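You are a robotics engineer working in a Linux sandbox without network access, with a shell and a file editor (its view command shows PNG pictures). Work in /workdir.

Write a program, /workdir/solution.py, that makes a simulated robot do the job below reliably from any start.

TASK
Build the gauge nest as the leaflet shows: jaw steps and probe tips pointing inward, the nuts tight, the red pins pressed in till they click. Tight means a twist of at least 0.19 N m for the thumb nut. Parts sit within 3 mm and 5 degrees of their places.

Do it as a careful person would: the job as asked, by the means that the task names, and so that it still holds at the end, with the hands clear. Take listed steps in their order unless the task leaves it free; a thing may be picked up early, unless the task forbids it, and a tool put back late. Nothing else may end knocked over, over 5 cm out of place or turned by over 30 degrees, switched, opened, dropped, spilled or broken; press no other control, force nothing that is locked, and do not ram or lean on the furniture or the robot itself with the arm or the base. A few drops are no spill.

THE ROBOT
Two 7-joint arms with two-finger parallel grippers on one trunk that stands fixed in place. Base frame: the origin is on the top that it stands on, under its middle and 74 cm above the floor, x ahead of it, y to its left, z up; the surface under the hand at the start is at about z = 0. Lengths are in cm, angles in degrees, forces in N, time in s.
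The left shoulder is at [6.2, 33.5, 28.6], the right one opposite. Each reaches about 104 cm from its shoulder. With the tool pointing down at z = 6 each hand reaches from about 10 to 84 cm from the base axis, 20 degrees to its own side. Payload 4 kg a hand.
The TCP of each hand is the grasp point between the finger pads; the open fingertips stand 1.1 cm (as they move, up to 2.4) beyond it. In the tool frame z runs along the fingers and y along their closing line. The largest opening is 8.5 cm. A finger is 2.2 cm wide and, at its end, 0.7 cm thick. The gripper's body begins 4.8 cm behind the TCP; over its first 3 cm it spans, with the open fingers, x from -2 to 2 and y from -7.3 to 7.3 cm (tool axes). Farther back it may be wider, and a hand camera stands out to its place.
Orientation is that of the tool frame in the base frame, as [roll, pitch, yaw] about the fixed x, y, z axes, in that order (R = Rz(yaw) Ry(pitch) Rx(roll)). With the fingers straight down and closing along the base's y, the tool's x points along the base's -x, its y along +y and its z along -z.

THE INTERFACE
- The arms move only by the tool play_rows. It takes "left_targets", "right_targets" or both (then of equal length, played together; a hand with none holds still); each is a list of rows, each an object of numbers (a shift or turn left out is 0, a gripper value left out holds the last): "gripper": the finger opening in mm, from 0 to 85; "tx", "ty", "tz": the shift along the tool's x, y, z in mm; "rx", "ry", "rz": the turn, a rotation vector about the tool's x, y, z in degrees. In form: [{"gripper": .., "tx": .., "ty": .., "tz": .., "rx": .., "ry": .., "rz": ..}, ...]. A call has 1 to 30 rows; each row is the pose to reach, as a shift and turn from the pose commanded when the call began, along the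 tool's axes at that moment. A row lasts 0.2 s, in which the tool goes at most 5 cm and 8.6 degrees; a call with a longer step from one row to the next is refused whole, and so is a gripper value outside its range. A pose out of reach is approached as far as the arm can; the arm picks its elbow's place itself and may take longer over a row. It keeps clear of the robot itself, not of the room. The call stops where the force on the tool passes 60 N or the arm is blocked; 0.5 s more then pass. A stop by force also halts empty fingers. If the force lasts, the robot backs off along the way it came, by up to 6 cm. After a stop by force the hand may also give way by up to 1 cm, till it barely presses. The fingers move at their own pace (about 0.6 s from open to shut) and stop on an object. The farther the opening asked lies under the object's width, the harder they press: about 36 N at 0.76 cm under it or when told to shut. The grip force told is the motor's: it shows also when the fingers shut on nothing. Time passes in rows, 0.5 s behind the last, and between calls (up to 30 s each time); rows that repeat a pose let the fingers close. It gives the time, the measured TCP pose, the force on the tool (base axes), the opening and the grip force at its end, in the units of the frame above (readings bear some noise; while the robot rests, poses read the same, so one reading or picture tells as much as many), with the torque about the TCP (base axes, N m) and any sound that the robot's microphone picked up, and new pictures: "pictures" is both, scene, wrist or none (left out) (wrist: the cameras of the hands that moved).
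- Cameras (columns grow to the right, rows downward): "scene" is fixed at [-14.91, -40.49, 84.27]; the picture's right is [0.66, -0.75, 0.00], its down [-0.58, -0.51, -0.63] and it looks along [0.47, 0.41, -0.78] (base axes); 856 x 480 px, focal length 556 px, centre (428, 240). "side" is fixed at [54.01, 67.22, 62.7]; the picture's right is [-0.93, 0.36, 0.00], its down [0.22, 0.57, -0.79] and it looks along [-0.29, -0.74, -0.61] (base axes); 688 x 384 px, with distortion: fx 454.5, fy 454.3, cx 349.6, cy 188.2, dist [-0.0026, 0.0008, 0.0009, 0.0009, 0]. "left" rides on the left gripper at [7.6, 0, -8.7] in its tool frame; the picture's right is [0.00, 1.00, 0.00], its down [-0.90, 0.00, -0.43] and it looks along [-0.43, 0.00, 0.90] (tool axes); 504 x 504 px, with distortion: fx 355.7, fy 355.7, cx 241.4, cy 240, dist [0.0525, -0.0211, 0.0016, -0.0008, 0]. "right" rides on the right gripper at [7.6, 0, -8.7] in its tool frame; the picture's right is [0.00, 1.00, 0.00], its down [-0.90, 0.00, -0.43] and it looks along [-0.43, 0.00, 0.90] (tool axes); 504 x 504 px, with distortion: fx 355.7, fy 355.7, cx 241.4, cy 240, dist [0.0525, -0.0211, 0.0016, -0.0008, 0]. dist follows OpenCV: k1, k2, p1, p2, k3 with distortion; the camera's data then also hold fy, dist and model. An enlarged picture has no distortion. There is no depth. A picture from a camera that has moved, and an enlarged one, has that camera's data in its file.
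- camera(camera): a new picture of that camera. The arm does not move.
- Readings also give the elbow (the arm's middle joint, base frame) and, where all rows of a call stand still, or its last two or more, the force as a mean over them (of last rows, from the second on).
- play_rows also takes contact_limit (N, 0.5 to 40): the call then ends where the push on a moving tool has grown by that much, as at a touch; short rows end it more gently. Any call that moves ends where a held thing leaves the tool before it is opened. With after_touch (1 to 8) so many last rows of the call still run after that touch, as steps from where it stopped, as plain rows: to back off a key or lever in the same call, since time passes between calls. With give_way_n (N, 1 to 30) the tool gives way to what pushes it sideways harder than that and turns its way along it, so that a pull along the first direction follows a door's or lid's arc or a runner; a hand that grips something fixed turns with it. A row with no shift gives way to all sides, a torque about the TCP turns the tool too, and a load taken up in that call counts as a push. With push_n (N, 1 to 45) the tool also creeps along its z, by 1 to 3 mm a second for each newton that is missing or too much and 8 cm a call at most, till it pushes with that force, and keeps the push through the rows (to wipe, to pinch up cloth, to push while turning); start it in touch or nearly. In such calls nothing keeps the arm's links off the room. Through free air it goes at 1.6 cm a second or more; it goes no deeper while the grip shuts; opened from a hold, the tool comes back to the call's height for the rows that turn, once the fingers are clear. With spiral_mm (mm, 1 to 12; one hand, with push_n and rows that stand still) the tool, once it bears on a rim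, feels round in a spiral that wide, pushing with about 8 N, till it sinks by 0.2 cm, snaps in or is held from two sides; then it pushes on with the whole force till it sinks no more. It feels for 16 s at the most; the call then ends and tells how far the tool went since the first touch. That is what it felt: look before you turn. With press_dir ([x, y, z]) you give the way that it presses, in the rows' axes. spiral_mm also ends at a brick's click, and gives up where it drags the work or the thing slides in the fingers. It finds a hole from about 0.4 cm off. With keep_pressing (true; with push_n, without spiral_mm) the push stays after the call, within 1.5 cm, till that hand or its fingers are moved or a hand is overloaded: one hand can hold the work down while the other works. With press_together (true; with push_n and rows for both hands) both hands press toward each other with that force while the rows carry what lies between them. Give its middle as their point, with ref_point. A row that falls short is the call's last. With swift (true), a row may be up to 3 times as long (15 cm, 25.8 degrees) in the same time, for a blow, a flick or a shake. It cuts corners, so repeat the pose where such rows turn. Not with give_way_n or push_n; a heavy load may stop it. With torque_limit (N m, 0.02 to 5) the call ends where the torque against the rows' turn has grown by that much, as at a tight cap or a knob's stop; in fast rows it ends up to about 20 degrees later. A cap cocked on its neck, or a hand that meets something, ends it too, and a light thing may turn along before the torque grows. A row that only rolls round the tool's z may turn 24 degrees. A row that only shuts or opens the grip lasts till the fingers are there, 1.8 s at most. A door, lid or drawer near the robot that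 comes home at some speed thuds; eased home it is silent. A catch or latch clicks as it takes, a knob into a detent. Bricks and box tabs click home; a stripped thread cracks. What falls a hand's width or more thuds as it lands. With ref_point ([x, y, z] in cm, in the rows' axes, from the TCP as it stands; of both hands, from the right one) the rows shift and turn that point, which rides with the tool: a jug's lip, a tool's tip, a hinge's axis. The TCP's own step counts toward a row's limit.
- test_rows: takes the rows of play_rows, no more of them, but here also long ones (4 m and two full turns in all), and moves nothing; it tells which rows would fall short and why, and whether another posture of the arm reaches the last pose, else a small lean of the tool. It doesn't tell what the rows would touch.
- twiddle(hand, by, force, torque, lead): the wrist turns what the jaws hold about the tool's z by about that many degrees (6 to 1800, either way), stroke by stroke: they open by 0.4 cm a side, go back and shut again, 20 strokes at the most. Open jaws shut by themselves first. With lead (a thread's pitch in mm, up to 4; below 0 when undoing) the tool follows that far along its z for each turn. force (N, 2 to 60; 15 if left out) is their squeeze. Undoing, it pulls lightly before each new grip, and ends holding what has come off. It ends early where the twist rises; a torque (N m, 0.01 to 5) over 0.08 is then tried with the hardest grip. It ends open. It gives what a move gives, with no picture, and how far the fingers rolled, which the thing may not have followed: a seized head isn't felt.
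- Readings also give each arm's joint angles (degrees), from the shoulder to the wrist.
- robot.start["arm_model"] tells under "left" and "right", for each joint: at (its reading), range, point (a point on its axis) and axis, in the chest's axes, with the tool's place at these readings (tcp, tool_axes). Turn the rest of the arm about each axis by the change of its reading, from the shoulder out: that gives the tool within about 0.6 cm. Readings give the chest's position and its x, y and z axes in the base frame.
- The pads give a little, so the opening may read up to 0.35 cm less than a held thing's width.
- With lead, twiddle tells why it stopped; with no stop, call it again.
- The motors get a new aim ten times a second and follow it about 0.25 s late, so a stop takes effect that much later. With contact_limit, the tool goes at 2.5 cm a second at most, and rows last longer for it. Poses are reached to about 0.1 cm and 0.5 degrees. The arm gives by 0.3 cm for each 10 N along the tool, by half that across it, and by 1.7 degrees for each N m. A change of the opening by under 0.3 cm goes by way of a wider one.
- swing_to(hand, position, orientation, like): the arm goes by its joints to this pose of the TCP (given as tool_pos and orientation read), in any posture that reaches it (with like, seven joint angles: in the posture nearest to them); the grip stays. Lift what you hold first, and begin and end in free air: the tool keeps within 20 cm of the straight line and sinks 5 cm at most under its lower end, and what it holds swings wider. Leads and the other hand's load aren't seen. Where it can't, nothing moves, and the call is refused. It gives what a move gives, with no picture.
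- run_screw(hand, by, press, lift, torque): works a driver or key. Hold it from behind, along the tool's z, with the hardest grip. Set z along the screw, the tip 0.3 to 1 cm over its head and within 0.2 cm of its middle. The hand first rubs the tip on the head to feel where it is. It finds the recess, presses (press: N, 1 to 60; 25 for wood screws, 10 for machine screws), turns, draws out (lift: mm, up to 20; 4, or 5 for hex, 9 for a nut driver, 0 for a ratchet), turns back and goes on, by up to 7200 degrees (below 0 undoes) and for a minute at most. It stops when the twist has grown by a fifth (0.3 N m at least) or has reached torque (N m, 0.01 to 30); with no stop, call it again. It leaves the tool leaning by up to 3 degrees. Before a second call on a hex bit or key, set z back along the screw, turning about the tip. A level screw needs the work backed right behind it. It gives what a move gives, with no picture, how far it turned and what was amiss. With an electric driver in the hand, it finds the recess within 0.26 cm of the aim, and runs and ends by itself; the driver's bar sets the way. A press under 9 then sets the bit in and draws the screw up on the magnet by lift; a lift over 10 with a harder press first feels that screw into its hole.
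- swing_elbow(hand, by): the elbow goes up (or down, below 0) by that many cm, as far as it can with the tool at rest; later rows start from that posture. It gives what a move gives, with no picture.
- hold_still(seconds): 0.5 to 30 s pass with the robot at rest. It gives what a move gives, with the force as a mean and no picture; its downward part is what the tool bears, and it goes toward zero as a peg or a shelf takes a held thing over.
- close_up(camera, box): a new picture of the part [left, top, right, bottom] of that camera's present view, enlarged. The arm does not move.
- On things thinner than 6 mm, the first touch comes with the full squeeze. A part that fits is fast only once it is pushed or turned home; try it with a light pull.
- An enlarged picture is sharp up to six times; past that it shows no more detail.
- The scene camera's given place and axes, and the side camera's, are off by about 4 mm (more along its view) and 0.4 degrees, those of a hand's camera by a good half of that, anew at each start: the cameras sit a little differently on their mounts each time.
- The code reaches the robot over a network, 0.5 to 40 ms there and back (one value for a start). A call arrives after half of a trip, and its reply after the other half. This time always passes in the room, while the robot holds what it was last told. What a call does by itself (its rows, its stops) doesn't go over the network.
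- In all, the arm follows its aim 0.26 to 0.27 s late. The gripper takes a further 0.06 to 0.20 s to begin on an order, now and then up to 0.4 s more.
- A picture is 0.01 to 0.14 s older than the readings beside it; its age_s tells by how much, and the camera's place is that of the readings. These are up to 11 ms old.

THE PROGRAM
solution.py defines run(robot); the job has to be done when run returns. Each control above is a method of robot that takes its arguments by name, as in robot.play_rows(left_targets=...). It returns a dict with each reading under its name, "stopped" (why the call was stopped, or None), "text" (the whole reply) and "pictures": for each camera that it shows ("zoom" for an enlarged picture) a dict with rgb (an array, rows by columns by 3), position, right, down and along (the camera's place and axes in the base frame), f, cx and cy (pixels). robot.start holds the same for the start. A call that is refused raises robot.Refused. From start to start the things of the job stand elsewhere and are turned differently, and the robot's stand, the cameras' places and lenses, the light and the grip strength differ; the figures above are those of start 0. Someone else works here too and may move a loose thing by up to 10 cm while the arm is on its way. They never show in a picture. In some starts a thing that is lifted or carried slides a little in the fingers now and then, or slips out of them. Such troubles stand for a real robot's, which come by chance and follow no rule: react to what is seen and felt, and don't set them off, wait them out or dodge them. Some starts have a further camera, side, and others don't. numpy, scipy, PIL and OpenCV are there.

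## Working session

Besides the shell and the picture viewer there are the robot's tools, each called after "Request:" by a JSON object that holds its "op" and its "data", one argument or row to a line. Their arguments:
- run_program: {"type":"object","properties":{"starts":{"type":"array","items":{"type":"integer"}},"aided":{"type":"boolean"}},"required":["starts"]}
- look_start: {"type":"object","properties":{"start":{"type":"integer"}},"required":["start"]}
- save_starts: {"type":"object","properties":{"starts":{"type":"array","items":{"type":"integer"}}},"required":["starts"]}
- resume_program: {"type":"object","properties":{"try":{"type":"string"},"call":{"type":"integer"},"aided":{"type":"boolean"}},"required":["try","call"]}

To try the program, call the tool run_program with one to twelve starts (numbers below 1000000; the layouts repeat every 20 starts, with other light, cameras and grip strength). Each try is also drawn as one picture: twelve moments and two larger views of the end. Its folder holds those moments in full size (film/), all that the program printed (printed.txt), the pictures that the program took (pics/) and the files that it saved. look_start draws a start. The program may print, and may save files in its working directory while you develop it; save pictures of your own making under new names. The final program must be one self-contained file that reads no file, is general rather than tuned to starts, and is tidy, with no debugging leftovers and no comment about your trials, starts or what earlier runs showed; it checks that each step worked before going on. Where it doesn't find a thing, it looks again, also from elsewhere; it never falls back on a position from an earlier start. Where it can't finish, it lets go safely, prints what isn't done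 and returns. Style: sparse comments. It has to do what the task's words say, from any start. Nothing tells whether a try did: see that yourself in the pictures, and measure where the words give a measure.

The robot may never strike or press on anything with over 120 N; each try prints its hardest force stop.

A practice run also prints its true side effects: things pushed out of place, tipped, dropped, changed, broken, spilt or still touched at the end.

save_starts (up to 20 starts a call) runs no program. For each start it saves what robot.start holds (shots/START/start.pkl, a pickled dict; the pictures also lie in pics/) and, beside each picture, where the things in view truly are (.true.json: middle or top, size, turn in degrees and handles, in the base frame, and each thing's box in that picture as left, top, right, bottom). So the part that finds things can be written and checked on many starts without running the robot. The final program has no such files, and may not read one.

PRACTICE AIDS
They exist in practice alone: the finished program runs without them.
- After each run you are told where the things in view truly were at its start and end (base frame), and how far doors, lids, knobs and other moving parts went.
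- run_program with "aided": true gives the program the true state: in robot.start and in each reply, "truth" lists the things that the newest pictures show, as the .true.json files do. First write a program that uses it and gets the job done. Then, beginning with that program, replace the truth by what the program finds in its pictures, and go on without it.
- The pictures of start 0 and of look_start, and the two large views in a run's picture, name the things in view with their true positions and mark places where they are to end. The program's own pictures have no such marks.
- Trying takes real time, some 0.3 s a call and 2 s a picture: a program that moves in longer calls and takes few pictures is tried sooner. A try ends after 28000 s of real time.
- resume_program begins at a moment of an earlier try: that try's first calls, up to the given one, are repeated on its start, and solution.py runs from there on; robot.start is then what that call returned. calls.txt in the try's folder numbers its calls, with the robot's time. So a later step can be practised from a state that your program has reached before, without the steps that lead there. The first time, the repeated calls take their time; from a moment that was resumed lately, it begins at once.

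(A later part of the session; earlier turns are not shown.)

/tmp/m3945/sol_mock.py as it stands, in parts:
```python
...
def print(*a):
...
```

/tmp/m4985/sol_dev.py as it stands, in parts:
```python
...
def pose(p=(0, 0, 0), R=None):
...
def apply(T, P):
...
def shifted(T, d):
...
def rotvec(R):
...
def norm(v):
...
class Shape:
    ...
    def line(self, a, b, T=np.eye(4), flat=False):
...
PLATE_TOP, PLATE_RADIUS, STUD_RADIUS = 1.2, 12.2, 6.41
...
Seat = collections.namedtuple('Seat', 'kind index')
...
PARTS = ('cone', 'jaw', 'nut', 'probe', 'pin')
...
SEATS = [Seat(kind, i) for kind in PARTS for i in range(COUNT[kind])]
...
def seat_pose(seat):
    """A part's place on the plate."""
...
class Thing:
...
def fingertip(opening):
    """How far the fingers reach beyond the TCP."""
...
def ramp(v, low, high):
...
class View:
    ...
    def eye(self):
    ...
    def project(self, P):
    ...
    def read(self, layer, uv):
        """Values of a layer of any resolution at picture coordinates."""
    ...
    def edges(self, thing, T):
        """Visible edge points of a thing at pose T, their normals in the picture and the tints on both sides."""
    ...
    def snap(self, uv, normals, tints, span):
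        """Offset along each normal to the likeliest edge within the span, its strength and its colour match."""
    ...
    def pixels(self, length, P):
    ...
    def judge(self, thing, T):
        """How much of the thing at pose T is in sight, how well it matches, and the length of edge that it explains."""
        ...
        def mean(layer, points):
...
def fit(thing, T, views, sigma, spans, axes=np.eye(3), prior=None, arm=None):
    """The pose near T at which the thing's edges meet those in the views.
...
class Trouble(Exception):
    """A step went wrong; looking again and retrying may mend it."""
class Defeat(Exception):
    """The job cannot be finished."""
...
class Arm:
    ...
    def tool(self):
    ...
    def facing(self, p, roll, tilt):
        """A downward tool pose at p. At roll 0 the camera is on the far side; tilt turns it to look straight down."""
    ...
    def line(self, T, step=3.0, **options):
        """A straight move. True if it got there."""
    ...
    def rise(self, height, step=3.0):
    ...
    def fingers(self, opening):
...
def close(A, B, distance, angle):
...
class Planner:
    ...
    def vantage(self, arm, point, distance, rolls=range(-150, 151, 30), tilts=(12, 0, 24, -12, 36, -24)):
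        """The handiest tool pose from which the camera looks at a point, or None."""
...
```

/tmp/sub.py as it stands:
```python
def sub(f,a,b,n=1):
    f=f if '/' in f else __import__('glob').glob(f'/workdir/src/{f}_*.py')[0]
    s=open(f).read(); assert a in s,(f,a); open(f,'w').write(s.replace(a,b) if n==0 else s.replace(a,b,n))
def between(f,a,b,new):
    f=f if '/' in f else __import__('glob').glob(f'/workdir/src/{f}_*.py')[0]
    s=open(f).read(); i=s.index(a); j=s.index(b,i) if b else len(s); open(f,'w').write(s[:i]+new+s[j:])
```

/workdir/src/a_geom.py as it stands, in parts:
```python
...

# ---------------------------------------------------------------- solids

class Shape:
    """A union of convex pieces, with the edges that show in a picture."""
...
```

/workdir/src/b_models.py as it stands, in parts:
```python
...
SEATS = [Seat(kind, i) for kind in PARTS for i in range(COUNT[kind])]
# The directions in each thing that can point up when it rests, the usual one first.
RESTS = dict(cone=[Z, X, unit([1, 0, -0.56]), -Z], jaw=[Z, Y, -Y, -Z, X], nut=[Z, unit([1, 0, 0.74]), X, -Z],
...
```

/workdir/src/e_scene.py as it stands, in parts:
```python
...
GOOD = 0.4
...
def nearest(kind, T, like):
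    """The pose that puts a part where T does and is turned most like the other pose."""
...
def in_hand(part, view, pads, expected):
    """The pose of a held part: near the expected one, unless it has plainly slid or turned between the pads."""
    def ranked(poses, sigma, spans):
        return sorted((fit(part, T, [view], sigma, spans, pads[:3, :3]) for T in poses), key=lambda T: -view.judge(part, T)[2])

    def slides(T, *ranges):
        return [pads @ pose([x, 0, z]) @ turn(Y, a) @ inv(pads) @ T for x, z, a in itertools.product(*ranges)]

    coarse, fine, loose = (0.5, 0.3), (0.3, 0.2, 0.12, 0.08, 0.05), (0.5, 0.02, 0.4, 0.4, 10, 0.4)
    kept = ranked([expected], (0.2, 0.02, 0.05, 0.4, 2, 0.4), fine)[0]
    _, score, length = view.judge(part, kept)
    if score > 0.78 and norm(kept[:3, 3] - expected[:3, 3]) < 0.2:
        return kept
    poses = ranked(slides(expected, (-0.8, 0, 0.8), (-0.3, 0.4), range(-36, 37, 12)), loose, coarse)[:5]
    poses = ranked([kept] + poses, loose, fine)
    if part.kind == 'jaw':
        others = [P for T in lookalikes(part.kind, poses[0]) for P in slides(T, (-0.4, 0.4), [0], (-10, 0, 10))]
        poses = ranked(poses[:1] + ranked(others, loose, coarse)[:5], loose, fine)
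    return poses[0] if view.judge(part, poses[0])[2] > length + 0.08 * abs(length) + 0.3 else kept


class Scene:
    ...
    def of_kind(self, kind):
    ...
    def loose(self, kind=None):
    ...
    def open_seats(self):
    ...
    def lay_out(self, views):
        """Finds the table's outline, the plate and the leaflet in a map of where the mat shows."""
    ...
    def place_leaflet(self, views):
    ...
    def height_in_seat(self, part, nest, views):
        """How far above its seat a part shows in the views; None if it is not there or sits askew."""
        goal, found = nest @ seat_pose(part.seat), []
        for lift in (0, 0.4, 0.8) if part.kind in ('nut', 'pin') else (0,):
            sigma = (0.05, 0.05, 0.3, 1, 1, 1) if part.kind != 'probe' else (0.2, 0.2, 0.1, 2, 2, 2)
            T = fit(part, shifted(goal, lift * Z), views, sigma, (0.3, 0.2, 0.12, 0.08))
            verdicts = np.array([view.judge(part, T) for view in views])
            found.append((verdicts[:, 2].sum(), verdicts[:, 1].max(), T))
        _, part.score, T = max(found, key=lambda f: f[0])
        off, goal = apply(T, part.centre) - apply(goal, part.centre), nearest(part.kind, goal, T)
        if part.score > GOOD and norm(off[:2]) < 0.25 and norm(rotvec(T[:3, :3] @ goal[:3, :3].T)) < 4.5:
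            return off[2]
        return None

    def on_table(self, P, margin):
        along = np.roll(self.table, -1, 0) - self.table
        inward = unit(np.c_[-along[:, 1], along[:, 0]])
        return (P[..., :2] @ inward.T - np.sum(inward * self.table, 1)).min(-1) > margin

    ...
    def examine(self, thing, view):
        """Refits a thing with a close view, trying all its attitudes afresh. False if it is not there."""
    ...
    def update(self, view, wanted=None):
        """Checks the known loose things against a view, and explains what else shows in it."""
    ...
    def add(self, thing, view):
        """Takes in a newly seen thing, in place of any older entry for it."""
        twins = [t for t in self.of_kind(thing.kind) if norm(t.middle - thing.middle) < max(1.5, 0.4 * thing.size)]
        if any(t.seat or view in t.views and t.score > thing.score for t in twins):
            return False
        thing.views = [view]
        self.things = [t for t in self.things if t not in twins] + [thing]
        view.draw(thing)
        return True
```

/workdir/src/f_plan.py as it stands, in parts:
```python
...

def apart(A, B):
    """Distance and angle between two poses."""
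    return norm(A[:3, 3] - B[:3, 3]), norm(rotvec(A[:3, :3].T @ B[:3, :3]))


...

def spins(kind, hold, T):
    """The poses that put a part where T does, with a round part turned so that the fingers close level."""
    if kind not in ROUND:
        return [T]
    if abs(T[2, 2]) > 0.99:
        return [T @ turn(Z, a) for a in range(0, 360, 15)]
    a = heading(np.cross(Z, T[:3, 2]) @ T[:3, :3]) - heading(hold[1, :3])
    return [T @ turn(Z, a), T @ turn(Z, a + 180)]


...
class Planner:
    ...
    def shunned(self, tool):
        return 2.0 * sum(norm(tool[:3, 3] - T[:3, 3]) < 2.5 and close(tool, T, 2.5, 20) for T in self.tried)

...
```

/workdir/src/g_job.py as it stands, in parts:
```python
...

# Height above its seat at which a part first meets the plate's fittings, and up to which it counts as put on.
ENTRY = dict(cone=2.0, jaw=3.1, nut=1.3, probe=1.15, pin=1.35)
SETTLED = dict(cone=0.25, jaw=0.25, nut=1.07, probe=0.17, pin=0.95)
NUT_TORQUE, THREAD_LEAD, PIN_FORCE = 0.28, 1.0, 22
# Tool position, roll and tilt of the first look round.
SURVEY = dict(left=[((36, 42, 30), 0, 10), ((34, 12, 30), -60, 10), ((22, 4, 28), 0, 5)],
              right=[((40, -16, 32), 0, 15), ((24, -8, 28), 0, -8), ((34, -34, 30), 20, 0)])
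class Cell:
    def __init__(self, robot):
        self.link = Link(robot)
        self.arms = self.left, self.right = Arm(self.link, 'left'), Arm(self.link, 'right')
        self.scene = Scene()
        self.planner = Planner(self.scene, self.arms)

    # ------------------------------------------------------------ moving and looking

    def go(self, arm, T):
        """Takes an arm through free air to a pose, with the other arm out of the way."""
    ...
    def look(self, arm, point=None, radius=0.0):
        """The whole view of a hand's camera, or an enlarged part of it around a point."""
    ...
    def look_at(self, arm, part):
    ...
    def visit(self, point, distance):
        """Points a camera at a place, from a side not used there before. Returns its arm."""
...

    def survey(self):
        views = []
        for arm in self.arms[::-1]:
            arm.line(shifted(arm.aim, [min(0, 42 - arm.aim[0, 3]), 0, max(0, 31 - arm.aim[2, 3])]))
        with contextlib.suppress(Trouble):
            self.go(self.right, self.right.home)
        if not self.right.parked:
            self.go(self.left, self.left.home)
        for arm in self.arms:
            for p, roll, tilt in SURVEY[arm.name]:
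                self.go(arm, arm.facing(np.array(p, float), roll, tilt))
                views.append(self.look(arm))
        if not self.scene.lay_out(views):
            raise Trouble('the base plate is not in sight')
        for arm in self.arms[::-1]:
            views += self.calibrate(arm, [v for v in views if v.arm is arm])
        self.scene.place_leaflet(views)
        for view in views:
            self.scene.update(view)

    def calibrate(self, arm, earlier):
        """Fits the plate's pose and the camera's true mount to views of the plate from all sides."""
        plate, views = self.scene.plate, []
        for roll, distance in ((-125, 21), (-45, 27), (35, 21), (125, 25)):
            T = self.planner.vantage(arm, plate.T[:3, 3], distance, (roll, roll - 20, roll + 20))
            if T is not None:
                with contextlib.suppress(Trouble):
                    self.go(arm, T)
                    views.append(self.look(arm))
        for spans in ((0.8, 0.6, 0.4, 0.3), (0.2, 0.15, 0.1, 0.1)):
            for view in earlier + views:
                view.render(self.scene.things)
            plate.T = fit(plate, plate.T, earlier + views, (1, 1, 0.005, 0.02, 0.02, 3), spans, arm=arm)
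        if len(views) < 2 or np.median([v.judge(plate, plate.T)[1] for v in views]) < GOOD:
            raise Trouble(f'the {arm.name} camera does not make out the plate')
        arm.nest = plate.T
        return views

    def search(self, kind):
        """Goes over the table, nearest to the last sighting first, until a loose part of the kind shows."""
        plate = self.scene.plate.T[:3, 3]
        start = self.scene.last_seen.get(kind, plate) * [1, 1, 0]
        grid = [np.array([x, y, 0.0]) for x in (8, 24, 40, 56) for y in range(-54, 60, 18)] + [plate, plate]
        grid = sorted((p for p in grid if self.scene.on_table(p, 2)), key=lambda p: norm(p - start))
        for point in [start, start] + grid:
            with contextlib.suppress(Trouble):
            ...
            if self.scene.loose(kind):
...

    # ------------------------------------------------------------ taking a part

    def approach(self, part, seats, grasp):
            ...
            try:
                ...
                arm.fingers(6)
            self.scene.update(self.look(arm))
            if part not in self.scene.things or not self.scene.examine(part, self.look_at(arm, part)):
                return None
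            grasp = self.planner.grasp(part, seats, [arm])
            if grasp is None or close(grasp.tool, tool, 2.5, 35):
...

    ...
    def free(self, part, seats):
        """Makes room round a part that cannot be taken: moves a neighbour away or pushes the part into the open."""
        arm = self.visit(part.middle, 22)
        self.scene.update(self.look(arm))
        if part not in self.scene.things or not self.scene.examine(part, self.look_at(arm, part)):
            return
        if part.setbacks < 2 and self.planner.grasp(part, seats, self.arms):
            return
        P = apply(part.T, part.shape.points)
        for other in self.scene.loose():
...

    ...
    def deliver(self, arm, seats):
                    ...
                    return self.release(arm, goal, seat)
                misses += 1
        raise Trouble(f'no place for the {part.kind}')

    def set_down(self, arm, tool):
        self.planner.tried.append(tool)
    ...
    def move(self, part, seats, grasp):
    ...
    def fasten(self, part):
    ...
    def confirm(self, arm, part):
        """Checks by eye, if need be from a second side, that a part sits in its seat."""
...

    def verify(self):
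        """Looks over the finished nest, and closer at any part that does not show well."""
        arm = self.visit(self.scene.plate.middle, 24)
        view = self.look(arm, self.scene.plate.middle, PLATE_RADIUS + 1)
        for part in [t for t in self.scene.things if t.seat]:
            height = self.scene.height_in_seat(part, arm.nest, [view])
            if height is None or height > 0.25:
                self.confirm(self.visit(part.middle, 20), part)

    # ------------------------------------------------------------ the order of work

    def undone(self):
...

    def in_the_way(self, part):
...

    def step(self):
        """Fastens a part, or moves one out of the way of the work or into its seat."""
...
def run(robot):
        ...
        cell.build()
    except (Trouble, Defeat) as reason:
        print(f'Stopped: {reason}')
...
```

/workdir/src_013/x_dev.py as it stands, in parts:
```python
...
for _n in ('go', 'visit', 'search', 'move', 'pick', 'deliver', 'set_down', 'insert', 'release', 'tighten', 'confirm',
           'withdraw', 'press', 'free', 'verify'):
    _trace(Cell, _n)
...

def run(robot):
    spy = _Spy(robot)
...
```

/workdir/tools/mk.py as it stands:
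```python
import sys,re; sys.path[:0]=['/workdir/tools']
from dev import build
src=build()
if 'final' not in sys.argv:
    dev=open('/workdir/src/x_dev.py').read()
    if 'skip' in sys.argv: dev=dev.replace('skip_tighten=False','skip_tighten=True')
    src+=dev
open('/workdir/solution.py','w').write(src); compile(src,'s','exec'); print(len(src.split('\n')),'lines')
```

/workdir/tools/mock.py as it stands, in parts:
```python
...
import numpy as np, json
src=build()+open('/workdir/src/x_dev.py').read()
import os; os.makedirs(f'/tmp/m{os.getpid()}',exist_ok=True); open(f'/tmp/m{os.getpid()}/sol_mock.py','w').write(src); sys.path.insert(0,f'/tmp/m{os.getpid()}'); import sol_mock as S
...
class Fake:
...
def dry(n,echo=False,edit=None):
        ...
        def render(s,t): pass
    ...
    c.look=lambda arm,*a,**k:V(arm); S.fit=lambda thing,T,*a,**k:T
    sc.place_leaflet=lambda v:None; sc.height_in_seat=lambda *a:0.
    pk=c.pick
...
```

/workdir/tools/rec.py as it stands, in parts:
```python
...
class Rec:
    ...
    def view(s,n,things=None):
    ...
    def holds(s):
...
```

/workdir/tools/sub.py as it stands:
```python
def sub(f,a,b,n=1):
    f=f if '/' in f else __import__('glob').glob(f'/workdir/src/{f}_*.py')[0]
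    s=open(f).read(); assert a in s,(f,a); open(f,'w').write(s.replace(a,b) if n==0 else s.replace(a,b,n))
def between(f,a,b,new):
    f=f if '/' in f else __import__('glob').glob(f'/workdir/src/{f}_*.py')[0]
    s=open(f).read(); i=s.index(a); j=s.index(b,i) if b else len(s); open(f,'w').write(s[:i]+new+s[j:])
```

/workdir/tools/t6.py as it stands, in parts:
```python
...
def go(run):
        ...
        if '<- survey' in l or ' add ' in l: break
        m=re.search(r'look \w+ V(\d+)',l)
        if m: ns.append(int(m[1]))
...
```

```bash
cd /workdir && export OMP_NUM_THREADS=1 OPENBLAS_NUM_THREADS=1 && cat > /tmp/t8.py <<'E'
import sys; sys.path[:0]=['/workdir/tools']
from rec import *
for run in sys.argv[1:]:
    r=Rec('013_start'+run)
    for n,k,h,s in r.holds()[:20]:
        v=r.view(n); th=Thing(k,v.tool@h); pads=v.tool@pose([0,0,fingertip(v.opening)-.5]); A=v.tool[:3,:3]
        T=in_hand(th,v,pads,th.T)
        U=fit(th,T,[v],(0.2,0.2,0.02,1.5,2,1.5),(0.3,0.2,0.12,0.08,0.05),A)
        f=lambda T:np.round((apply(T,th.centre)-th.middle)@A,2).tolist()
        print(run,n,v.arm.name[0],k,'y0 %.2f'%apply(h,th.centre)[1],f(T),'%.2f'%v.judge(th,T)[1],f(U),np.round(rotvec(nearest(k,U,th.T)[:3,:3]@th.T[:3,:3].T)@A).tolist(),'%.2f'%v.judge(th,U)[1])
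E
python /tmp/t8.py 0 7 > /tmp/a.txt 2>&1 & python /tmp/t8.py 9 2 > /tmp/b.txt 2>&1; wait; cat /tmp/a.txt /tmp/b.txt | tr -d ',' | sed 's/\.0 / /g; s/0\./\./g'
```

```text
0 46 r probe y0 .01 [-0 .01 .0] .58 [-0 .01 .0] [0 -0 .0] .59
0 67 r probe y0 .01 [-.1 .04 .16] .70 [-.1 .04 .16] [0 -1 -.0] .71
0 87 r cone y0 -.00 [-0 0 -.0] .81 [0 0 -.01] [-0 -0 .0] .81
0 107 l jaw y0 .02 [.01 .01 -.0] .84 [.01 .02 -.01] [0 0 .0] .85
0 129 r jaw y0 -.01 [0 -.01 -.01] .91 [0 -.01 -.01] [-0 -0 .0] .91
0 153 r jaw y0 -.01 [.3 -.07 .35] .82 [.31 -.07 .35] [-0 -17 .0] .82
0 155 r jaw y0 -.01 [.29 -.02 .39] .81 [.29 -.02 .39] [-0 -17 .0] .81
0 159 r jaw y0 -.00 [.3 -.02 .36] .82 [.29 -.02 .36] [-0 -17 .0] .82
0 163 r jaw y0 -.00 [.27 .03 .38] .85 [.27 .04 .38] [-0 -17 -.0] .86
0 167 r jaw y0 -.00 [.25 .06 .4] .82 [.25 .06 .4] [0 -17 .0] .82
0 250 r jaw y0 -.01 [-0 -.01 -.0] .85 [-0 -.04 -.0] [0 -0 .0] .92
0 271 l nut y0 .02 [.01 .01 .01] .86 [.01 .03 .01] [-0 0 .0] .88
0 301 r nut y0 .02 [.01 .02 .0] .83 [.03 .07 -.0] [-0 1 .0] .90
0 337 l nut y0 .01 [.01 0 .01] .84 [.01 .01 .01] [0 0 -.0] .83
0 368 r probe y0 -.01 [-.13 -.02 .18] .73 [-.13 -.03 .18] [-0 -1 .0] .72
0 389 r probe y0 -.02 [.02 -.05 -.04] .74 [.02 -.05 -.04] [0 0 .0] .73
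0 410 r probe y0 -.01 [-.05 -.06 .1] .72 [-.05 -.07 .1] [0 -1 -.0] .74
0 432 l pin y0 -.01 [.76 .01 -.88] .74 [.77 .01 -.88] [-0 2 1.0] .74
0 450 l pin y0 .01 [.02 0 -.02] .73 [.02 0 -.02] [0 -0 .0] .72
0 470 l pin y0 .02 [.02 .02 -.01] .82 [.02 .04 -.01] [0 1 .0] .83
7 46 l cone y0 .00 [-0 -0 -.01] .83 [-0 -0 -.01] [0 -0 -.0] .83
7 66 l jaw y0 .01 [-0 .01 .01] .93 [-0 .01 .01] [0 0 .0] .93
7 87 l jaw y0 .01 [-.07 .07 .1] .89 [-.07 .07 .1] [0 -0 -.0] .89
7 90 l jaw y0 .02 [-.14 0 .19] .77 [-.14 0 .19] [0 -1 .0] .77
7 111 r jaw y0 .02 [-0 .01 .01] .86 [-0 .03 .01] [-0 -0 .0] .90
7 172 r jaw y0 -.00 [.01 -0 -.0] .85 [.01 -0 -.0] [-0 0 .0] .84
7 195 l nut y0 .02 [0 .01 .0] .88 [.01 .02 .0] [0 1 -.0] .89
7 238 r nut y0 .02 [.02 .02 .0] .92 [.02 .04 .0] [0 1 .0] .94
7 270 r nut y0 -.02 [.02 -.01 -.01] .88 [.03 -.05 -.02] [-0 1 .0] .90
7 300 r probe y0 -.01 [0 -.01 .0] .77 [0 -.01 .0] [-0 0 .0] .78
7 336 l probe y0 -.01 [-.01 -0 .0] .75 [-.01 -.01 .0] [0 -0 -.0] .75
7 360 r probe y0 .02 [-.01 .05 .03] .73 [-.01 .06 .03] [-0 -0 -1.0] .74
7 380 r pin y0 .02 [.02 .01 -.01] .79 [.03 .05 -.01] [0 1 .0] .80
7 403 r pin y0 .02 [.02 .02 -.01] .77 [.03 .06 -.02] [0 1 .0] .82
7 426 r pin y0 .02 [0 .02 .0] .74 [.01 .09 -.0] [0 0 .0] .80
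9 46 r probe y0 .00 [-.34 .04 .38] .63 [-.34 .06 .38] [0 -2 .0] .62
9 64 l jaw y0 .02 [0 .01 .0] .84 [0 .02 .01] [-0 0 -.0] .84
9 82 l pin y0 -.00 [.01 -0 -.0] .79 [.01 .03 -.0] [-0 0 -.0] .78
9 102 r cone y0 .05 [-.01 .02 .02] .80 [-.01 .03 .02] [0 0 .0] .81
9 140 r jaw y0 -.02 [0 -.01 -.01] .91 [0 -.02 -.01] [0 0 .0] .91
9 161 r jaw y0 .00 [.05 .1 -.07] .92 [.05 .11 -.07] [-0 0 .0] .93
9 205 l jaw y0 -.02 [0 0 .01] .71 [0 .03 .01] [0 0 .0] .71
9 226 r jaw y0 .01 [-.07 .04 .07] .84 [-.07 .05 .07] [-0 -1 .0] .84
9 262 l jaw y0 .03 [.01 .01 -.0] .55 [.01 .01 -.0] [0 0 -.0] .54
9 293 l jaw y0 -.00 [.02 -0 .0] .74 [.02 -.02 .01] [-0 -1 1.0] .76
9 313 r jaw y0 -.02 [.05 .08 -.06] .65 [.05 .11 -.06] [0 0 .0] .66
9 331 r jaw y0 .01 [-.02 .03 .02] .84 [-.02 .03 .02] [1 0 1.0] .85
9 349 r jaw y0 .01 [.01 .05 -.05] .77 [.01 .05 -.05] [0 -0 1.0] .77
9 374 r jaw y0 -.02 [.03 -.02 -.01] .77 [.03 -.05 -.01] [1 -1 .0] .81
9 392 r jaw y0 -.02 [-0 -.02 -.0] .66 [0 -.08 .0] [-1 0 1.0] .71
9 417 r jaw y0 -.00 [.05 -0 .0] .83 [.04 -.02 .01] [0 -2 1.0] .84
9 435 r jaw y0 -.02 [-.01 .1 .02] .76 [-.01 .11 .02] [1 -0 .0] .77
9 459 r jaw y0 -.03 [.08 -.04 -.25] .80 [.08 -.04 -.25] [0 -3 .0] .80
9 461 r jaw y0 -.04 [-.02 -0 .0] .79 [-.02 -.01 .0] [0 1 .0] .80
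9 528 r jaw y0 -.01 [.02 -0 -.01] .79 [.03 0 -.01] [-1 -1 .0] .77
2 46 r probe y0 -.01 [-.09 -.04 .14] .61 [-.09 -.06 .14] [0 -1 -.0] .62
2 65 r pin y0 -.02 [.01 -.01 -.01] .80 [.01 -.02 -.01] [-0 1 -.0] .82
2 100 r cone y0 .02 [0 0 -.01] .85 [0 0 -.01] [-0 0 .0] .85
2 120 r jaw y0 .01 [.01 0 -.02] .88 [.01 .02 -.02] [-0 0 -.0] .90
2 153 l jaw y0 -.00 [.01 -0 -.01] .92 [.01 -0 -.02] [0 0 .0] .93
2 193 r jaw y0 .01 [-0 0 .0] .66 [-0 .01 .01] [-0 -0 -.0] .66
2 211 r jaw y0 -.01 [.01 -.01 -.01] .92 [.01 -.02 -.01] [-0 0 .0] .91
2 232 r nut y0 .02 [0 .01 .01] .88 [0 .02 .01] [-0 0 .0] .93
2 262 r nut y0 .02 [.01 .01 .0] .89 [.01 .02 -.0] [-0 1 .0] .88
2 292 r nut y0 .02 [-.01 .01 .01] .90 [-.01 .01 .02] [0 -0 -.0] .91
2 321 r probe y0 .03 [.01 .04 -.01] .75 [.02 .04 -.01] [-0 0 -.0] .75
2 341 r probe y0 .01 [-.01 0 -.0] .76 [-.01 .01 -.0] [0 -0 .0] .77
2 391 l probe y0 -.01 [-.01 -0 .01] .70 [-.01 -.01 .01] [-0 -0 -.0] .72
2 410 l probe y0 -.01 [-0 -.01 -.0] .76 [-0 -.01 -.0] [0 -0 .0] .76
2 433 r pin y0 -.01 [.02 -.01 -.01] .72 [.02 -.09 -.01] [-0 1 .0] .78
2 476 l pin y0 .01 [-.11 .01 .07] .73 [-.11 0 .07] [0 -7 -.0] .71
2 496 r pin y0 -.01 [-0 -.01 .0] .85 [-0 -.01 .0] [-0 -0 -.0] .85
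2 521 l pin y0 .00 [.01 -0 -.01] .76 [.01 -.02 -.01] [1 1 -.0] .77
```

```bash
cd /workdir && export OMP_NUM_THREADS=1 OPENBLAS_NUM_THREADS=1 && cat > /tmp/e.py <<'E'
import sys; sys.path[:0]=['/workdir/tools']
from sub import *
sub('e',"(0.5, 0.02, 0.4, 0.4, 10, 0.4)","(0.5, 0.06, 0.4, 0.4, 10, 0.4)")
sub('e',"(0.2, 0.02, 0.05, 0.4, 2, 0.4)","(0.2, 0.08, 0.05, 0.5, 2, 0.5)")
sub('e',"length + 0.08 * abs(length) + 0.3","length + 0.1 * abs(length) + 0.3")
E
python /tmp/e.py; sed -i 's/(0.2,0.2,0.02,1.5,2,1.5)/(0.2,0.2,0.02,1.5,2,1.5)/' /tmp/t8.py; python /tmp/t8.py 0 7 > /tmp/a.txt 2>&1 & python /tmp/t8.py 9 2 > /tmp/b.txt 2>&1; wait; cat /tmp/a.txt /tmp/b.txt | tr -d ',' | sed 's/\.0 / /g; s/0\./\./g' | cut -d']' -f1,2 | cut -d'[' -f1,2 | grep -E '\[-?\.[1-9]| -?\.[1-9][0-9]?\]|probe'
```

```text
0 46 r probe y0 .01 [-0 .01 .0] .58 
0 67 r probe y0 .01 [-.2 .05 .3] .70 
0 153 r jaw y0 -.01 [.31 -.07 .34] .82 
0 155 r jaw y0 -.01 [.29 -.02 .39] .81 
0 159 r jaw y0 -.00 [.29 -.02 .37] .82 
0 163 r jaw y0 -.00 [.27 .04 .38] .86 
0 167 r jaw y0 -.00 [.25 .07 .4] .84 
0 368 r probe y0 -.01 [0 -.03 -.0] .72 
0 389 r probe y0 -.02 [.01 -.05 -.01] .75 
0 410 r probe y0 -.01 [.01 -.07 -.0] .74 
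0 432 l pin y0 -.01 [.77 .01 -.89] .74 
7 90 l jaw y0 .02 [-.14 0 .19] .77 
7 300 r probe y0 -.01 [0 -.01 .0] .78 
7 336 l probe y0 -.01 [-.01 -.01 .0] .74 
7 360 r probe y0 .02 [.01 .05 .01] .69 
9 46 r probe y0 .00 [0 .06 .0] .65 
9 459 r jaw y0 -.03 [.09 -.04 -.27] .81 
2 46 r probe y0 -.01 [-.13 -.06 .22] .63 
2 321 r probe y0 .03 [.01 .04 -.0] .75 
2 341 r probe y0 .01 [-.01 .01 .0] .77 
2 391 l probe y0 -.01 [-.01 -.01 .01] .72 
2 410 l probe y0 -.01 [-0 -.01 -.0] .76 
2 476 l pin y0 .01 [-.13 .01 .09] .73 
```

```bash
cd /workdir && export OMP_NUM_THREADS=1 OPENBLAS_NUM_THREADS=1 && cat > /tmp/e.py <<'E'
import sys; sys.path[:0]=['/workdir/tools']
from sub import *
sub('g',"""# Height above its seat at which a part first meets the plate's fittings, and up to which it counts as put on.
ENTRY = dict(cone=2.0, jaw=3.1, nut=1.3, probe=1.15, pin=1.35)
SETTLED = dict(cone=0.25, jaw=0.25, nut=1.07, probe=0.17, pin=0.95)
""","")
sub('b',"# The directions in each thing","""# Height above its seat at which a part first meets the plate's fittings, and up to which it counts as put on.
ENTRY = dict(cone=2.0, jaw=3.1, nut=1.3, probe=1.15, pin=1.35)
SETTLED = dict(cone=0.25, jaw=0.25, nut=1.07, probe=0.17, pin=0.95)
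# The directions in each thing""")
sub('g',"""        self.planner = Planner(self.scene, self.arms)
""","""        self.planner = Planner(self.scene, self.arms)
        self.stage, self.doubts, self.failures = None, [], 0
""")
between('g',"    def survey(self):","    def calibrate(",'''    def survey(self):
        views = []
        for arm in self.arms[::-1]:
            arm.line(shifted(arm.aim, [min(0, 42 - arm.aim[0, 3]), 0, max(0, 31 - arm.aim[2, 3])]))
        with contextlib.suppress(Trouble):
            self.go(self.right, self.right.home)
        if not self.right.parked:
            self.go(self.left, self.left.home)
        for arm in self.arms:
            for p, roll, tilt in SURVEY[arm.name]:
                with contextlib.suppress(Trouble):
                    self.go(arm, arm.facing(p + self.failures % 4 * Z, roll + self.failures % 3 * 10, tilt))
                    views.append(self.look(arm))
        if not self.scene.lay_out(views):
            raise Trouble('the base plate is not in sight')
        for arm in self.arms[::-1]:
            views += self.calibrate(arm, [v for v in views if v.arm is arm])
        self.scene.place_leaflet(views)
        for view in views:
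            self.scene.update(view)
        self.stage = PARTS[0]

''')
sub('g',"""        plate, views = self.scene.plate, []
""","""        plate, views, arm.mount = self.scene.plate, [], np.eye(4)
""")
sub('g',"""            T = self.planner.vantage(arm, plate.T[:3, 3], distance, (roll, roll - 20, roll + 20))
""","""            T = self.planner.vantage(arm, plate.T[:3, 3], distance + self.failures % 4, (roll, roll - 20, roll + 20))
""")
between('g',"    def search(self, kind):","    # ------------------------------------------------------------ taking a part",'''    def search(self, kind, points):
        """Looks at the points in turn until one more part of the kind shows."""
        known = len(self.scene.of_kind(kind))
        for point in points:
            with contextlib.suppress(Trouble):
                view = self.look(self.visit(point * [1, 1, 0], 26))
                if kind == self.stage:
                    self.scene.adopt(view, kind)
                self.scene.update(view, kind)
            if len(self.scene.of_kind(kind)) > known:
                return True
        return False

    def comb(self, kind):
        """Searches the whole table, nearest to the last sighting first."""
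        plate = self.scene.plate.middle
        start = self.scene.last_seen.get(kind, plate)
        grid = [np.array([x, y, 0.0]) for x in (8, 24, 40, 56) for y in range(-54, 60, 18)] + [plate, plate]
        grid = sorted((p for p in grid if self.scene.on_table(p, 2)), key=lambda p: norm(p - start))
        if not self.search(kind, [start, start] + grid):
            self.failures += MOST_FAILURES // 4
            raise Trouble(f'no loose {kind} is to be seen')

    def inspect(self, arm, part):
        """Takes a wide and a close look at a loose part. False if it is not lying there after all."""
        self.scene.update(self.look(arm))
        if part not in self.scene.things:
            return False
        view = self.look_at(arm, part)
        if part.kind == self.stage:
            self.scene.adopt(view, part.kind)
        return part in self.scene.things and self.scene.examine(part, view)

''')
sub('g',"""            self.scene.update(self.look(arm))
            if part not in self.scene.things or not self.scene.examine(part, self.look_at(arm, part)):
                return None
""","""            if not self.inspect(arm, part):
                return None
""")
sub('g',"""        arm = self.visit(part.middle, 22)
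        self.scene.update(self.look(arm))
        if part not in self.scene.things or not self.scene.examine(part, self.look_at(arm, part)):
            return
        if part.setbacks < 2 and self.planner.grasp(part, seats, self.arms):
            return
""","""        if not self.inspect(self.visit(part.middle, 22), part):
            return
        if part.setbacks < 3 and self.planner.grasp(part, seats, self.arms):
            return
""")
sub('g',"""                misses += 1
""","""                misses += 1
                if misses == 3:
                    self.doubts.append((part.kind, [goal[:3, 3]]))
""")
between('g',"    def step(self):","def run(robot):",'''    def advance(self):
        """Moves one part out of the way of the work or toward its seat."""
        seats = [seat for seat in self.undone() if seat.kind == self.stage]
        if not self.scene.loose(self.stage):
            return self.comb(self.stage)
        blocking = [t for t in self.scene.loose() if self.in_the_way(t)]
        busy = min(self.arms, key=lambda a: a.parked)
        part = min(blocking + self.scene.loose(self.stage), key=lambda t: 30 * t.setbacks - 100 * (t in blocking)
                   - 50 * (t.kind != self.stage) - 20 * t.score + norm(t.middle - busy.shoulder) / 3)
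        seats = seats if part.kind == self.stage else []
        part.setbacks += 1
        grasp = part.setbacks % 4 and self.planner.grasp(part, seats, self.arms)
        if grasp:
            self.move(part, seats, grasp)
        else:
            self.free(part, seats)

    def step(self):
        """Does what is due next. True when nothing is left."""
        unfastened = [t for t in self.scene.things if t.seat and not t.fast]
        due = next((seat.kind for seat in self.undone()), 'done')
        if self.stage is None:
            self.survey()
        elif self.doubts:
            self.search(*self.doubts.pop())
        elif unfastened:
            self.fasten(unfastened[0])
        elif due != self.stage:
            self.verify()
            self.stage = due
        else:
            self.advance()
        return self.stage == 'done'

    def let_go(self):
        """Sets down whatever the hands still hold and lifts them clear."""
        for arm in self.arms:
            if arm.held:
                kind, site, arm.held = arm.held.kind, arm.tool[:3, 3], None
                self.scene.last_seen[kind] = site
                self.doubts.append((kind, [site, site, self.scene.plate.middle]))
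                if arm.opening > arm.width - 0.4:
                    arm.line(shifted(arm.aim, -min(arm.aim[2, 3], 15) * Z), 0.5, contact_limit=4)
                    arm.fingers(arm.width + 0.8)
            if arm.aim[2, 3] < 11:
                arm.rise(11 - arm.aim[2, 3])

    def build(self):
        for _ in range(MOST_STEPS):
            try:
                self.let_go()
                if self.step():
                    return
            except Trouble as trouble:
                print(f'Trying again: {trouble}')
                self.failures += 1
            if self.failures >= MOST_FAILURES:
                break
        raise Defeat('too many steps went wrong')

    def withdraw(self):
        self.let_go()
        for arm in sorted(self.arms, key=lambda a: a.parked):
            if not arm.parked:
                self.go(arm, arm.home)


''')
sub('g',"NUT_TORQUE, THREAD_LEAD, PIN_FORCE = 0.28, 1.0, 22\n","NUT_TORQUE, THREAD_LEAD, PIN_FORCE = 0.28, 1.0, 22\nMOST_STEPS, MOST_FAILURES = 130, 40\n")
sub('g',"    except (Trouble, Defeat) as reason:","    except Defeat as reason:")
sub('f',"return 2.0 * sum(norm(tool[:3, 3] - T[:3, 3]) < 2.5 and close(tool, T, 2.5, 20) for T in self.tried)",
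 "return 2.0 * sum(norm(tool[:3, 3] - T[:3, 3]) < 2.5 and close(tool, T, 2.5, 20) for T in self.tried) ** 1.5")
sub('e',"    def on_table(self, P, margin):",'''    def adopt(self, view, kind):
        """Books the parts of a kind that have come to lie in a seat by themselves."""
        for seat in (s for s in self.open_seats() if s.kind == kind):
            part = Thing(kind, view.arm.nest @ seat_pose(seat))
            part.seat, part.fast = seat, kind not in ('nut', 'pin')
            others = [t for t in self.things if t.seat or t.kind != kind or norm(t.middle - part.middle) > 1.5]
            view.render(others)
            if view.judge(part, part.T)[0] > 0.6:
                height = self.height_in_seat(part, view.arm.nest, [view])
                if height is not None and height < SETTLED[kind] and part.score > 0.6:
                    self.things = others + [part]

    def on_table(self, P, margin):''')
sub('e',"""        thing.views = [view]
        self.things =""","""        thing.views, thing.setbacks = [view], max((t.setbacks for t in twins), default=0)
        self.things =""")
sub('/workdir/src/x_dev.py',"'withdraw', 'press', 'free', 'verify'):","'withdraw', 'press', 'free', 'verify', 'comb'):")
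E
python /tmp/e.py; cat > /tmp/t9.py <<'E'
import sys; sys.path[:0]=['/workdir/tools']
from rec import *
# scores of empty seats in the survey views of the plate
for run in sys.argv[1:]:
    r=Rec(run); sc=r.cell.scene; out=collections.defaultdict(list)
    for n in (18,20,22,24,27,29,31,33):
        if r.calls[n-1][0]!='close_up': continue
        v=r.view(n)
        for seat in SEATS:
            p=Thing(seat.kind,v.arm.nest@seat_pose(seat)); p.seat=seat
            if v.judge(p,p.T)[0]>.6:
                h=sc.height_in_seat(p,v.arm.nest,[v]); out[seat.kind].append(round(p.score,2))
    print(run,{k:sorted(map(float,v))[-3:] for k,v in out.items()})
    print('  seated:',[re.search(r'height_in_seat (\w+).*s(\d\.\d\d) (\S+)',l).groups() for l in r.log if 'height_in_seat' in l][-16:])
E
python /tmp/t9.py 013_start0 013_start2 013_start7 | tr -d "',"; sed -i "s/sc.place_leaflet=lambda v:None;/sc.place_leaflet=lambda v:None; sc.adopt=lambda *a:None;/" tools/mock.py
```

```text
013_start0 {cone: [0.0 0.0 0.0] jaw: [0.42 0.43 0.44] nut: [0.02 0.04 0.05] probe: [0.3 0.32 0.34] pin: [0.11 0.13 0.13]}
  seated: [(pin 0.90 0.05) (pin 0.88 0.13) (pin 0.88 0.09) (cone 0.74 -0.10) (jaw 0.64 -0.10) (jaw 0.74 -0.10) (jaw 0.73 0.09) (nut 0.73 -0.10) (nut 0.79 0.01) (nut 0.79 -0.11) (probe 0.69 -0.00) (probe 0.71 0.01) (probe 0.68 0.00) (pin 0.66 0.07) (pin 0.70 0.09) (pin 0.74 0.04)]
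013_start2 {cone: [0.0 0.0 0.0] jaw: [0.47 0.51 0.56] nut: [0.01 0.01 0.02] probe: [0.27 0.3 0.31] pin: [0.03 0.07 0.09]}
  seated: [(pin 0.86 0.15) (pin 0.93 0.07) (pin 0.90 0.11) (cone 0.71 -0.05) (jaw 0.76 -0.08) (jaw 0.77 -0.02) (jaw 0.70 0.01) (nut 0.82 -0.09) (nut 0.83 0.03) (nut 0.79 -0.02) (probe 0.71 0.01) (probe 0.66 -0.00) (probe 0.72 0.04) (pin 0.70 0.09) (pin 0.72 0.05) (pin 0.80 0.00)]
013_start7 {cone: [0.0 0.0 0.0] jaw: [0.46 0.47 0.47] nut: [0.01 0.08 0.17] probe: [0.28 0.29 0.31] pin: [0.07 0.08 0.22]}
  seated: [(pin 0.86 0.18) (pin 0.88 0.03) (cone 0.81 -0.12) (jaw 0.61 -0.22) (jaw 0.76 -0.13) (jaw 0.77 -0.14) (nut 0.81 -0.09) (nut 0.80 -0.16) (nut 0.87 -0.03) (probe 0.78 0.00) (probe 0.75 0.00) (probe 0.87 -0.03) (pin 0.00 None) (pin 0.89 -0.04) (pin 0.82 0.08) (pin 0.88 -0.02)]
```

```bash
cd /workdir && export OMP_NUM_THREADS=1 OPENBLAS_NUM_THREADS=1 && (timeout 560 python tools/mock.py 4 5 13 14 17 > /tmp/a.txt 2>&1 &); timeout 560 python tools/mock.py 1 3 6 8 10 2>&1 | tail -12; sleep 20; tail -12 /tmp/a.txt
```

```text
1 open 0 free 0 picks 16 troubles 0 sim 457 cpu 63
3 open 0 free 0 picks 14 troubles 0 sim 405 cpu 40
6 open 0 free 0 picks 14 troubles 0 sim 409 cpu 64
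8 open 0 free 0 picks 14 troubles 0 sim 409 cpu 67
10 open 0 free 0 picks 14 troubles 0 sim 407 cpu 46
4 open 0 free 0 picks 15 troubles 0 sim 428 cpu 53
5 open 0 free 1 picks 15 troubles 1 sim 436 cpu 57
13 open 0 free 0 picks 15 troubles 0 sim 433 cpu 68
14 open 0 free 0 picks 15 troubles 0 sim 438 cpu 46
```

```bash
cd /workdir && export OMP_NUM_THREADS=1 OPENBLAS_NUM_THREADS=1 && ps aux | grep -E 'tools/|/tmp/' | grep -v grep | head -5; cat /tmp/a.txt; grep -c 'def adopt' src/e_scene.py; grep -B3 -A3 TROUBLE /tmp/mock5.txt | cut -c1-200
cat > /tmp/t9.py <<'E'
import sys; sys.path[:0]=['/workdir/tools']
from rec import *
def rate(r,v,seat):
    sc=r.cell.scene
    p=Thing(seat.kind,v.arm.nest@seat_pose(seat)); p.seat=seat
    if v.judge(p,p.T)[0]<.6: return None
    T=fit(p,p.T,[v],(0.05,0.05,0.3,1,1,1),(0.3,0.2,0.12,0.08)); j=v.judge(p,T)
    W,n,t=v.edges(p,T); top=W[:,2]>2.1; uv=v.project(W); near=max(1.2,v.pixels(.06,T[:3,3])); off,st,_=v.snap(uv,n,t,math.ceil(2*near))
    sup=ramp(st,.1,.45)*np.exp(-.5*(off/near)**2); across=abs((W-T[:3,3])@T[:3,1])<.8
    return '%.2f/%.0f/%.2f/%.2f'%(j[1],j[2],sup[top].mean(),sup[across].mean())
for run in sys.argv[1:]:
    r=Rec(run); out=[]
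    for n in (18,20,22,24,27,29,31,33):
        v=r.view(n); out+=[rate(r,v,Seat('jaw',i)) for i in range(3)]
    print(run,'empty',sorted(o for o in out if o)[-8:])
    out=[]; n=None
    for l in r.log:
        m=re.search(r'look \w+ V(\d+)',l)
        if m: n=int(m[1])
        m=re.search(r'height_in_seat jaw(\[.*?\])',l)
        if m:
            v=r.view(n); seat=min((Seat('jaw',i) for i in range(3)),key=lambda s:norm((v.arm.nest@seat_pose(s))[:3,3]-eval(m[1]))); out.append(rate(r,v,seat))
    print('   seated',out)
E
python /tmp/t9.py 013_start0 013_start2 013_start7 013_start9 | tr -d "',"
```

```text
4 open 0 free 0 picks 15 troubles 0 sim 428 cpu 53
5 open 0 free 1 picks 15 troubles 1 sim 436 cpu 57
13 open 0 free 0 picks 15 troubles 0 sim 433 cpu 68
14 open 0 free 0 picks 15 troubles 0 sim 438 cpu 46
17 open 0 free 1 picks 15 troubles 0 sim 462 cpu 76
1
 330.6 #485   go right P[24.26,36.75,9.82]y20t12
 330.6 #485     go left P[32.0,53.0,34.0]y-112t10
 335.1 #486       . swing_to left   [32.0,53.0,34.0] F [-0.3,0.3,-0.6] w 1.8 
 335.1 #486     !! TROUBLE no free way for the right arm
 335.1 #486 PRINT Trying again: no free way for the right arm
 335.1 #486 <- grasp probe[40.62,29.27,0.8]h128e0s0.00 G(left P[40.51,30.37,2.99]y-142t15 w1.2 o2.7)  cpu3.1
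 335.1 #486 move probe[40.62,29.27,0.8]h128e0s0.00 [probe1 probe2] G(left P[40.51,30.37,2.99]y-142t15 w1.2 o2.7)
013_start0 empty [0.38/1/0.33/0.15 0.39/2/0.52/0.04 0.40/2/0.45/0.22 0.40/2/0.52/0.03 0.40/3/0.51/0.17 0.42/2/0.45/0.05 0.43/3/0.36/0.15 0.44/2/0.38/0.29]
   seated [0.88/16/0.90/0.90 0.90/16/0.93/0.88 0.85/15/0.89/0.92 0.32/2/0.43/0.43 0.44/5/0.62/0.77 0.48/8/0.59/0.59]
013_start2 empty [0.35/1/0.28/0.14 0.35/1/0.49/0.08 0.44/4/0.45/0.02 0.45/4/0.59/0.05 0.47/2/0.44/0.06 0.47/4/0.48/0.12 0.51/4/0.50/0.16 0.56/6/0.56/0.15]
   seated [0.82/11/0.91/0.81 0.85/15/0.88/0.86 0.88/15/0.88/0.92 0.42/5/0.61/0.79 0.46/7/0.60/0.48 0.38/4/0.55/0.47]
013_start7 empty [0.37/2/0.39/0.15 0.38/2/0.46/0.14 0.39/-1/0.34/0.13 0.39/1/0.45/0.08 0.44/2/0.35/0.05 0.46/4/0.68/0.19 0.47/3/0.48/0.07 0.47/4/0.61/0.07]
   seated [0.93/17/0.93/0.94 0.90/15/0.90/0.89 0.88/17/0.89/0.84 0.32/3/0.48/0.51 0.49/6/0.56/0.65 0.46/6/0.52/0.59]
013_start9 empty [0.37/3/0.34/0.13 0.40/3/0.57/0.06 0.43/3/0.54/0.05 0.44/2/0.55/0.07 0.45/4/0.57/0.13 0.49/3/0.45/0.10 0.51/5/0.51/0.07 0.51/5/0.51/0.10]
   seated [0.88/16/0.87/0.96 0.84/14/0.85/0.85 0.84/15/0.86/0.87]
```

```bash
cd /workdir && export OMP_NUM_THREADS=1 OPENBLAS_NUM_THREADS=1 && cat > /tmp/e.py <<'E'
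import sys; sys.path[:0]=['/workdir/tools']
from sub import *
sub('e',"""        if part.score > GOOD and norm(off[:2]) < 0.25 and norm(rotvec(T[:3, :3] @ goal[:3, :3].T)) < 4.5:
            return off[2]
        return None
""","""        # The empty rails look somewhat like a jaw.
        shown = part.score > (0.63 if part.kind == 'jaw' else GOOD)
        return off[2] if shown and norm(off[:2]) < 0.25 and apart(T, goal)[1] < 4.5 else None
""")
s=open('/workdir/src/f_plan.py').read(); i=s.index('def apart(A, B):'); j=s.index('def spins(')
blk=s[i:j]; sub('f',blk,'')
sub('a',"\n\n# ---------------------------------------------------------------- solids","\n\n"+blk+"# ---------------------------------------------------------------- solids")
between('g',"    def verify(self):","    # ------------------------------------------------------------ the order",'''    def verify(self):
        """Looks over the nest, and closer at any part that does not show well. Jaws are left out once under nuts."""
        arm = self.visit(self.scene.plate.middle, 24)
        view = self.look(arm, self.scene.plate.middle, PLATE_RADIUS + 1)
        for part in [t for t in self.scene.things if t.seat and (t.kind != 'jaw' or self.stage == 'jaw')]:
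            height = self.scene.height_in_seat(part, arm.nest, [view])
            if height is None or height > 0.25:
                self.confirm(self.visit(part.middle, 20), part)

''')
E
python /tmp/e.py; python tools/mock.py 7 && python tools/mk.py && cp -r src src_015
```

```text
7 open 0 free 0 picks 13 troubles 0 sim 361 cpu 48
2084 lines
```

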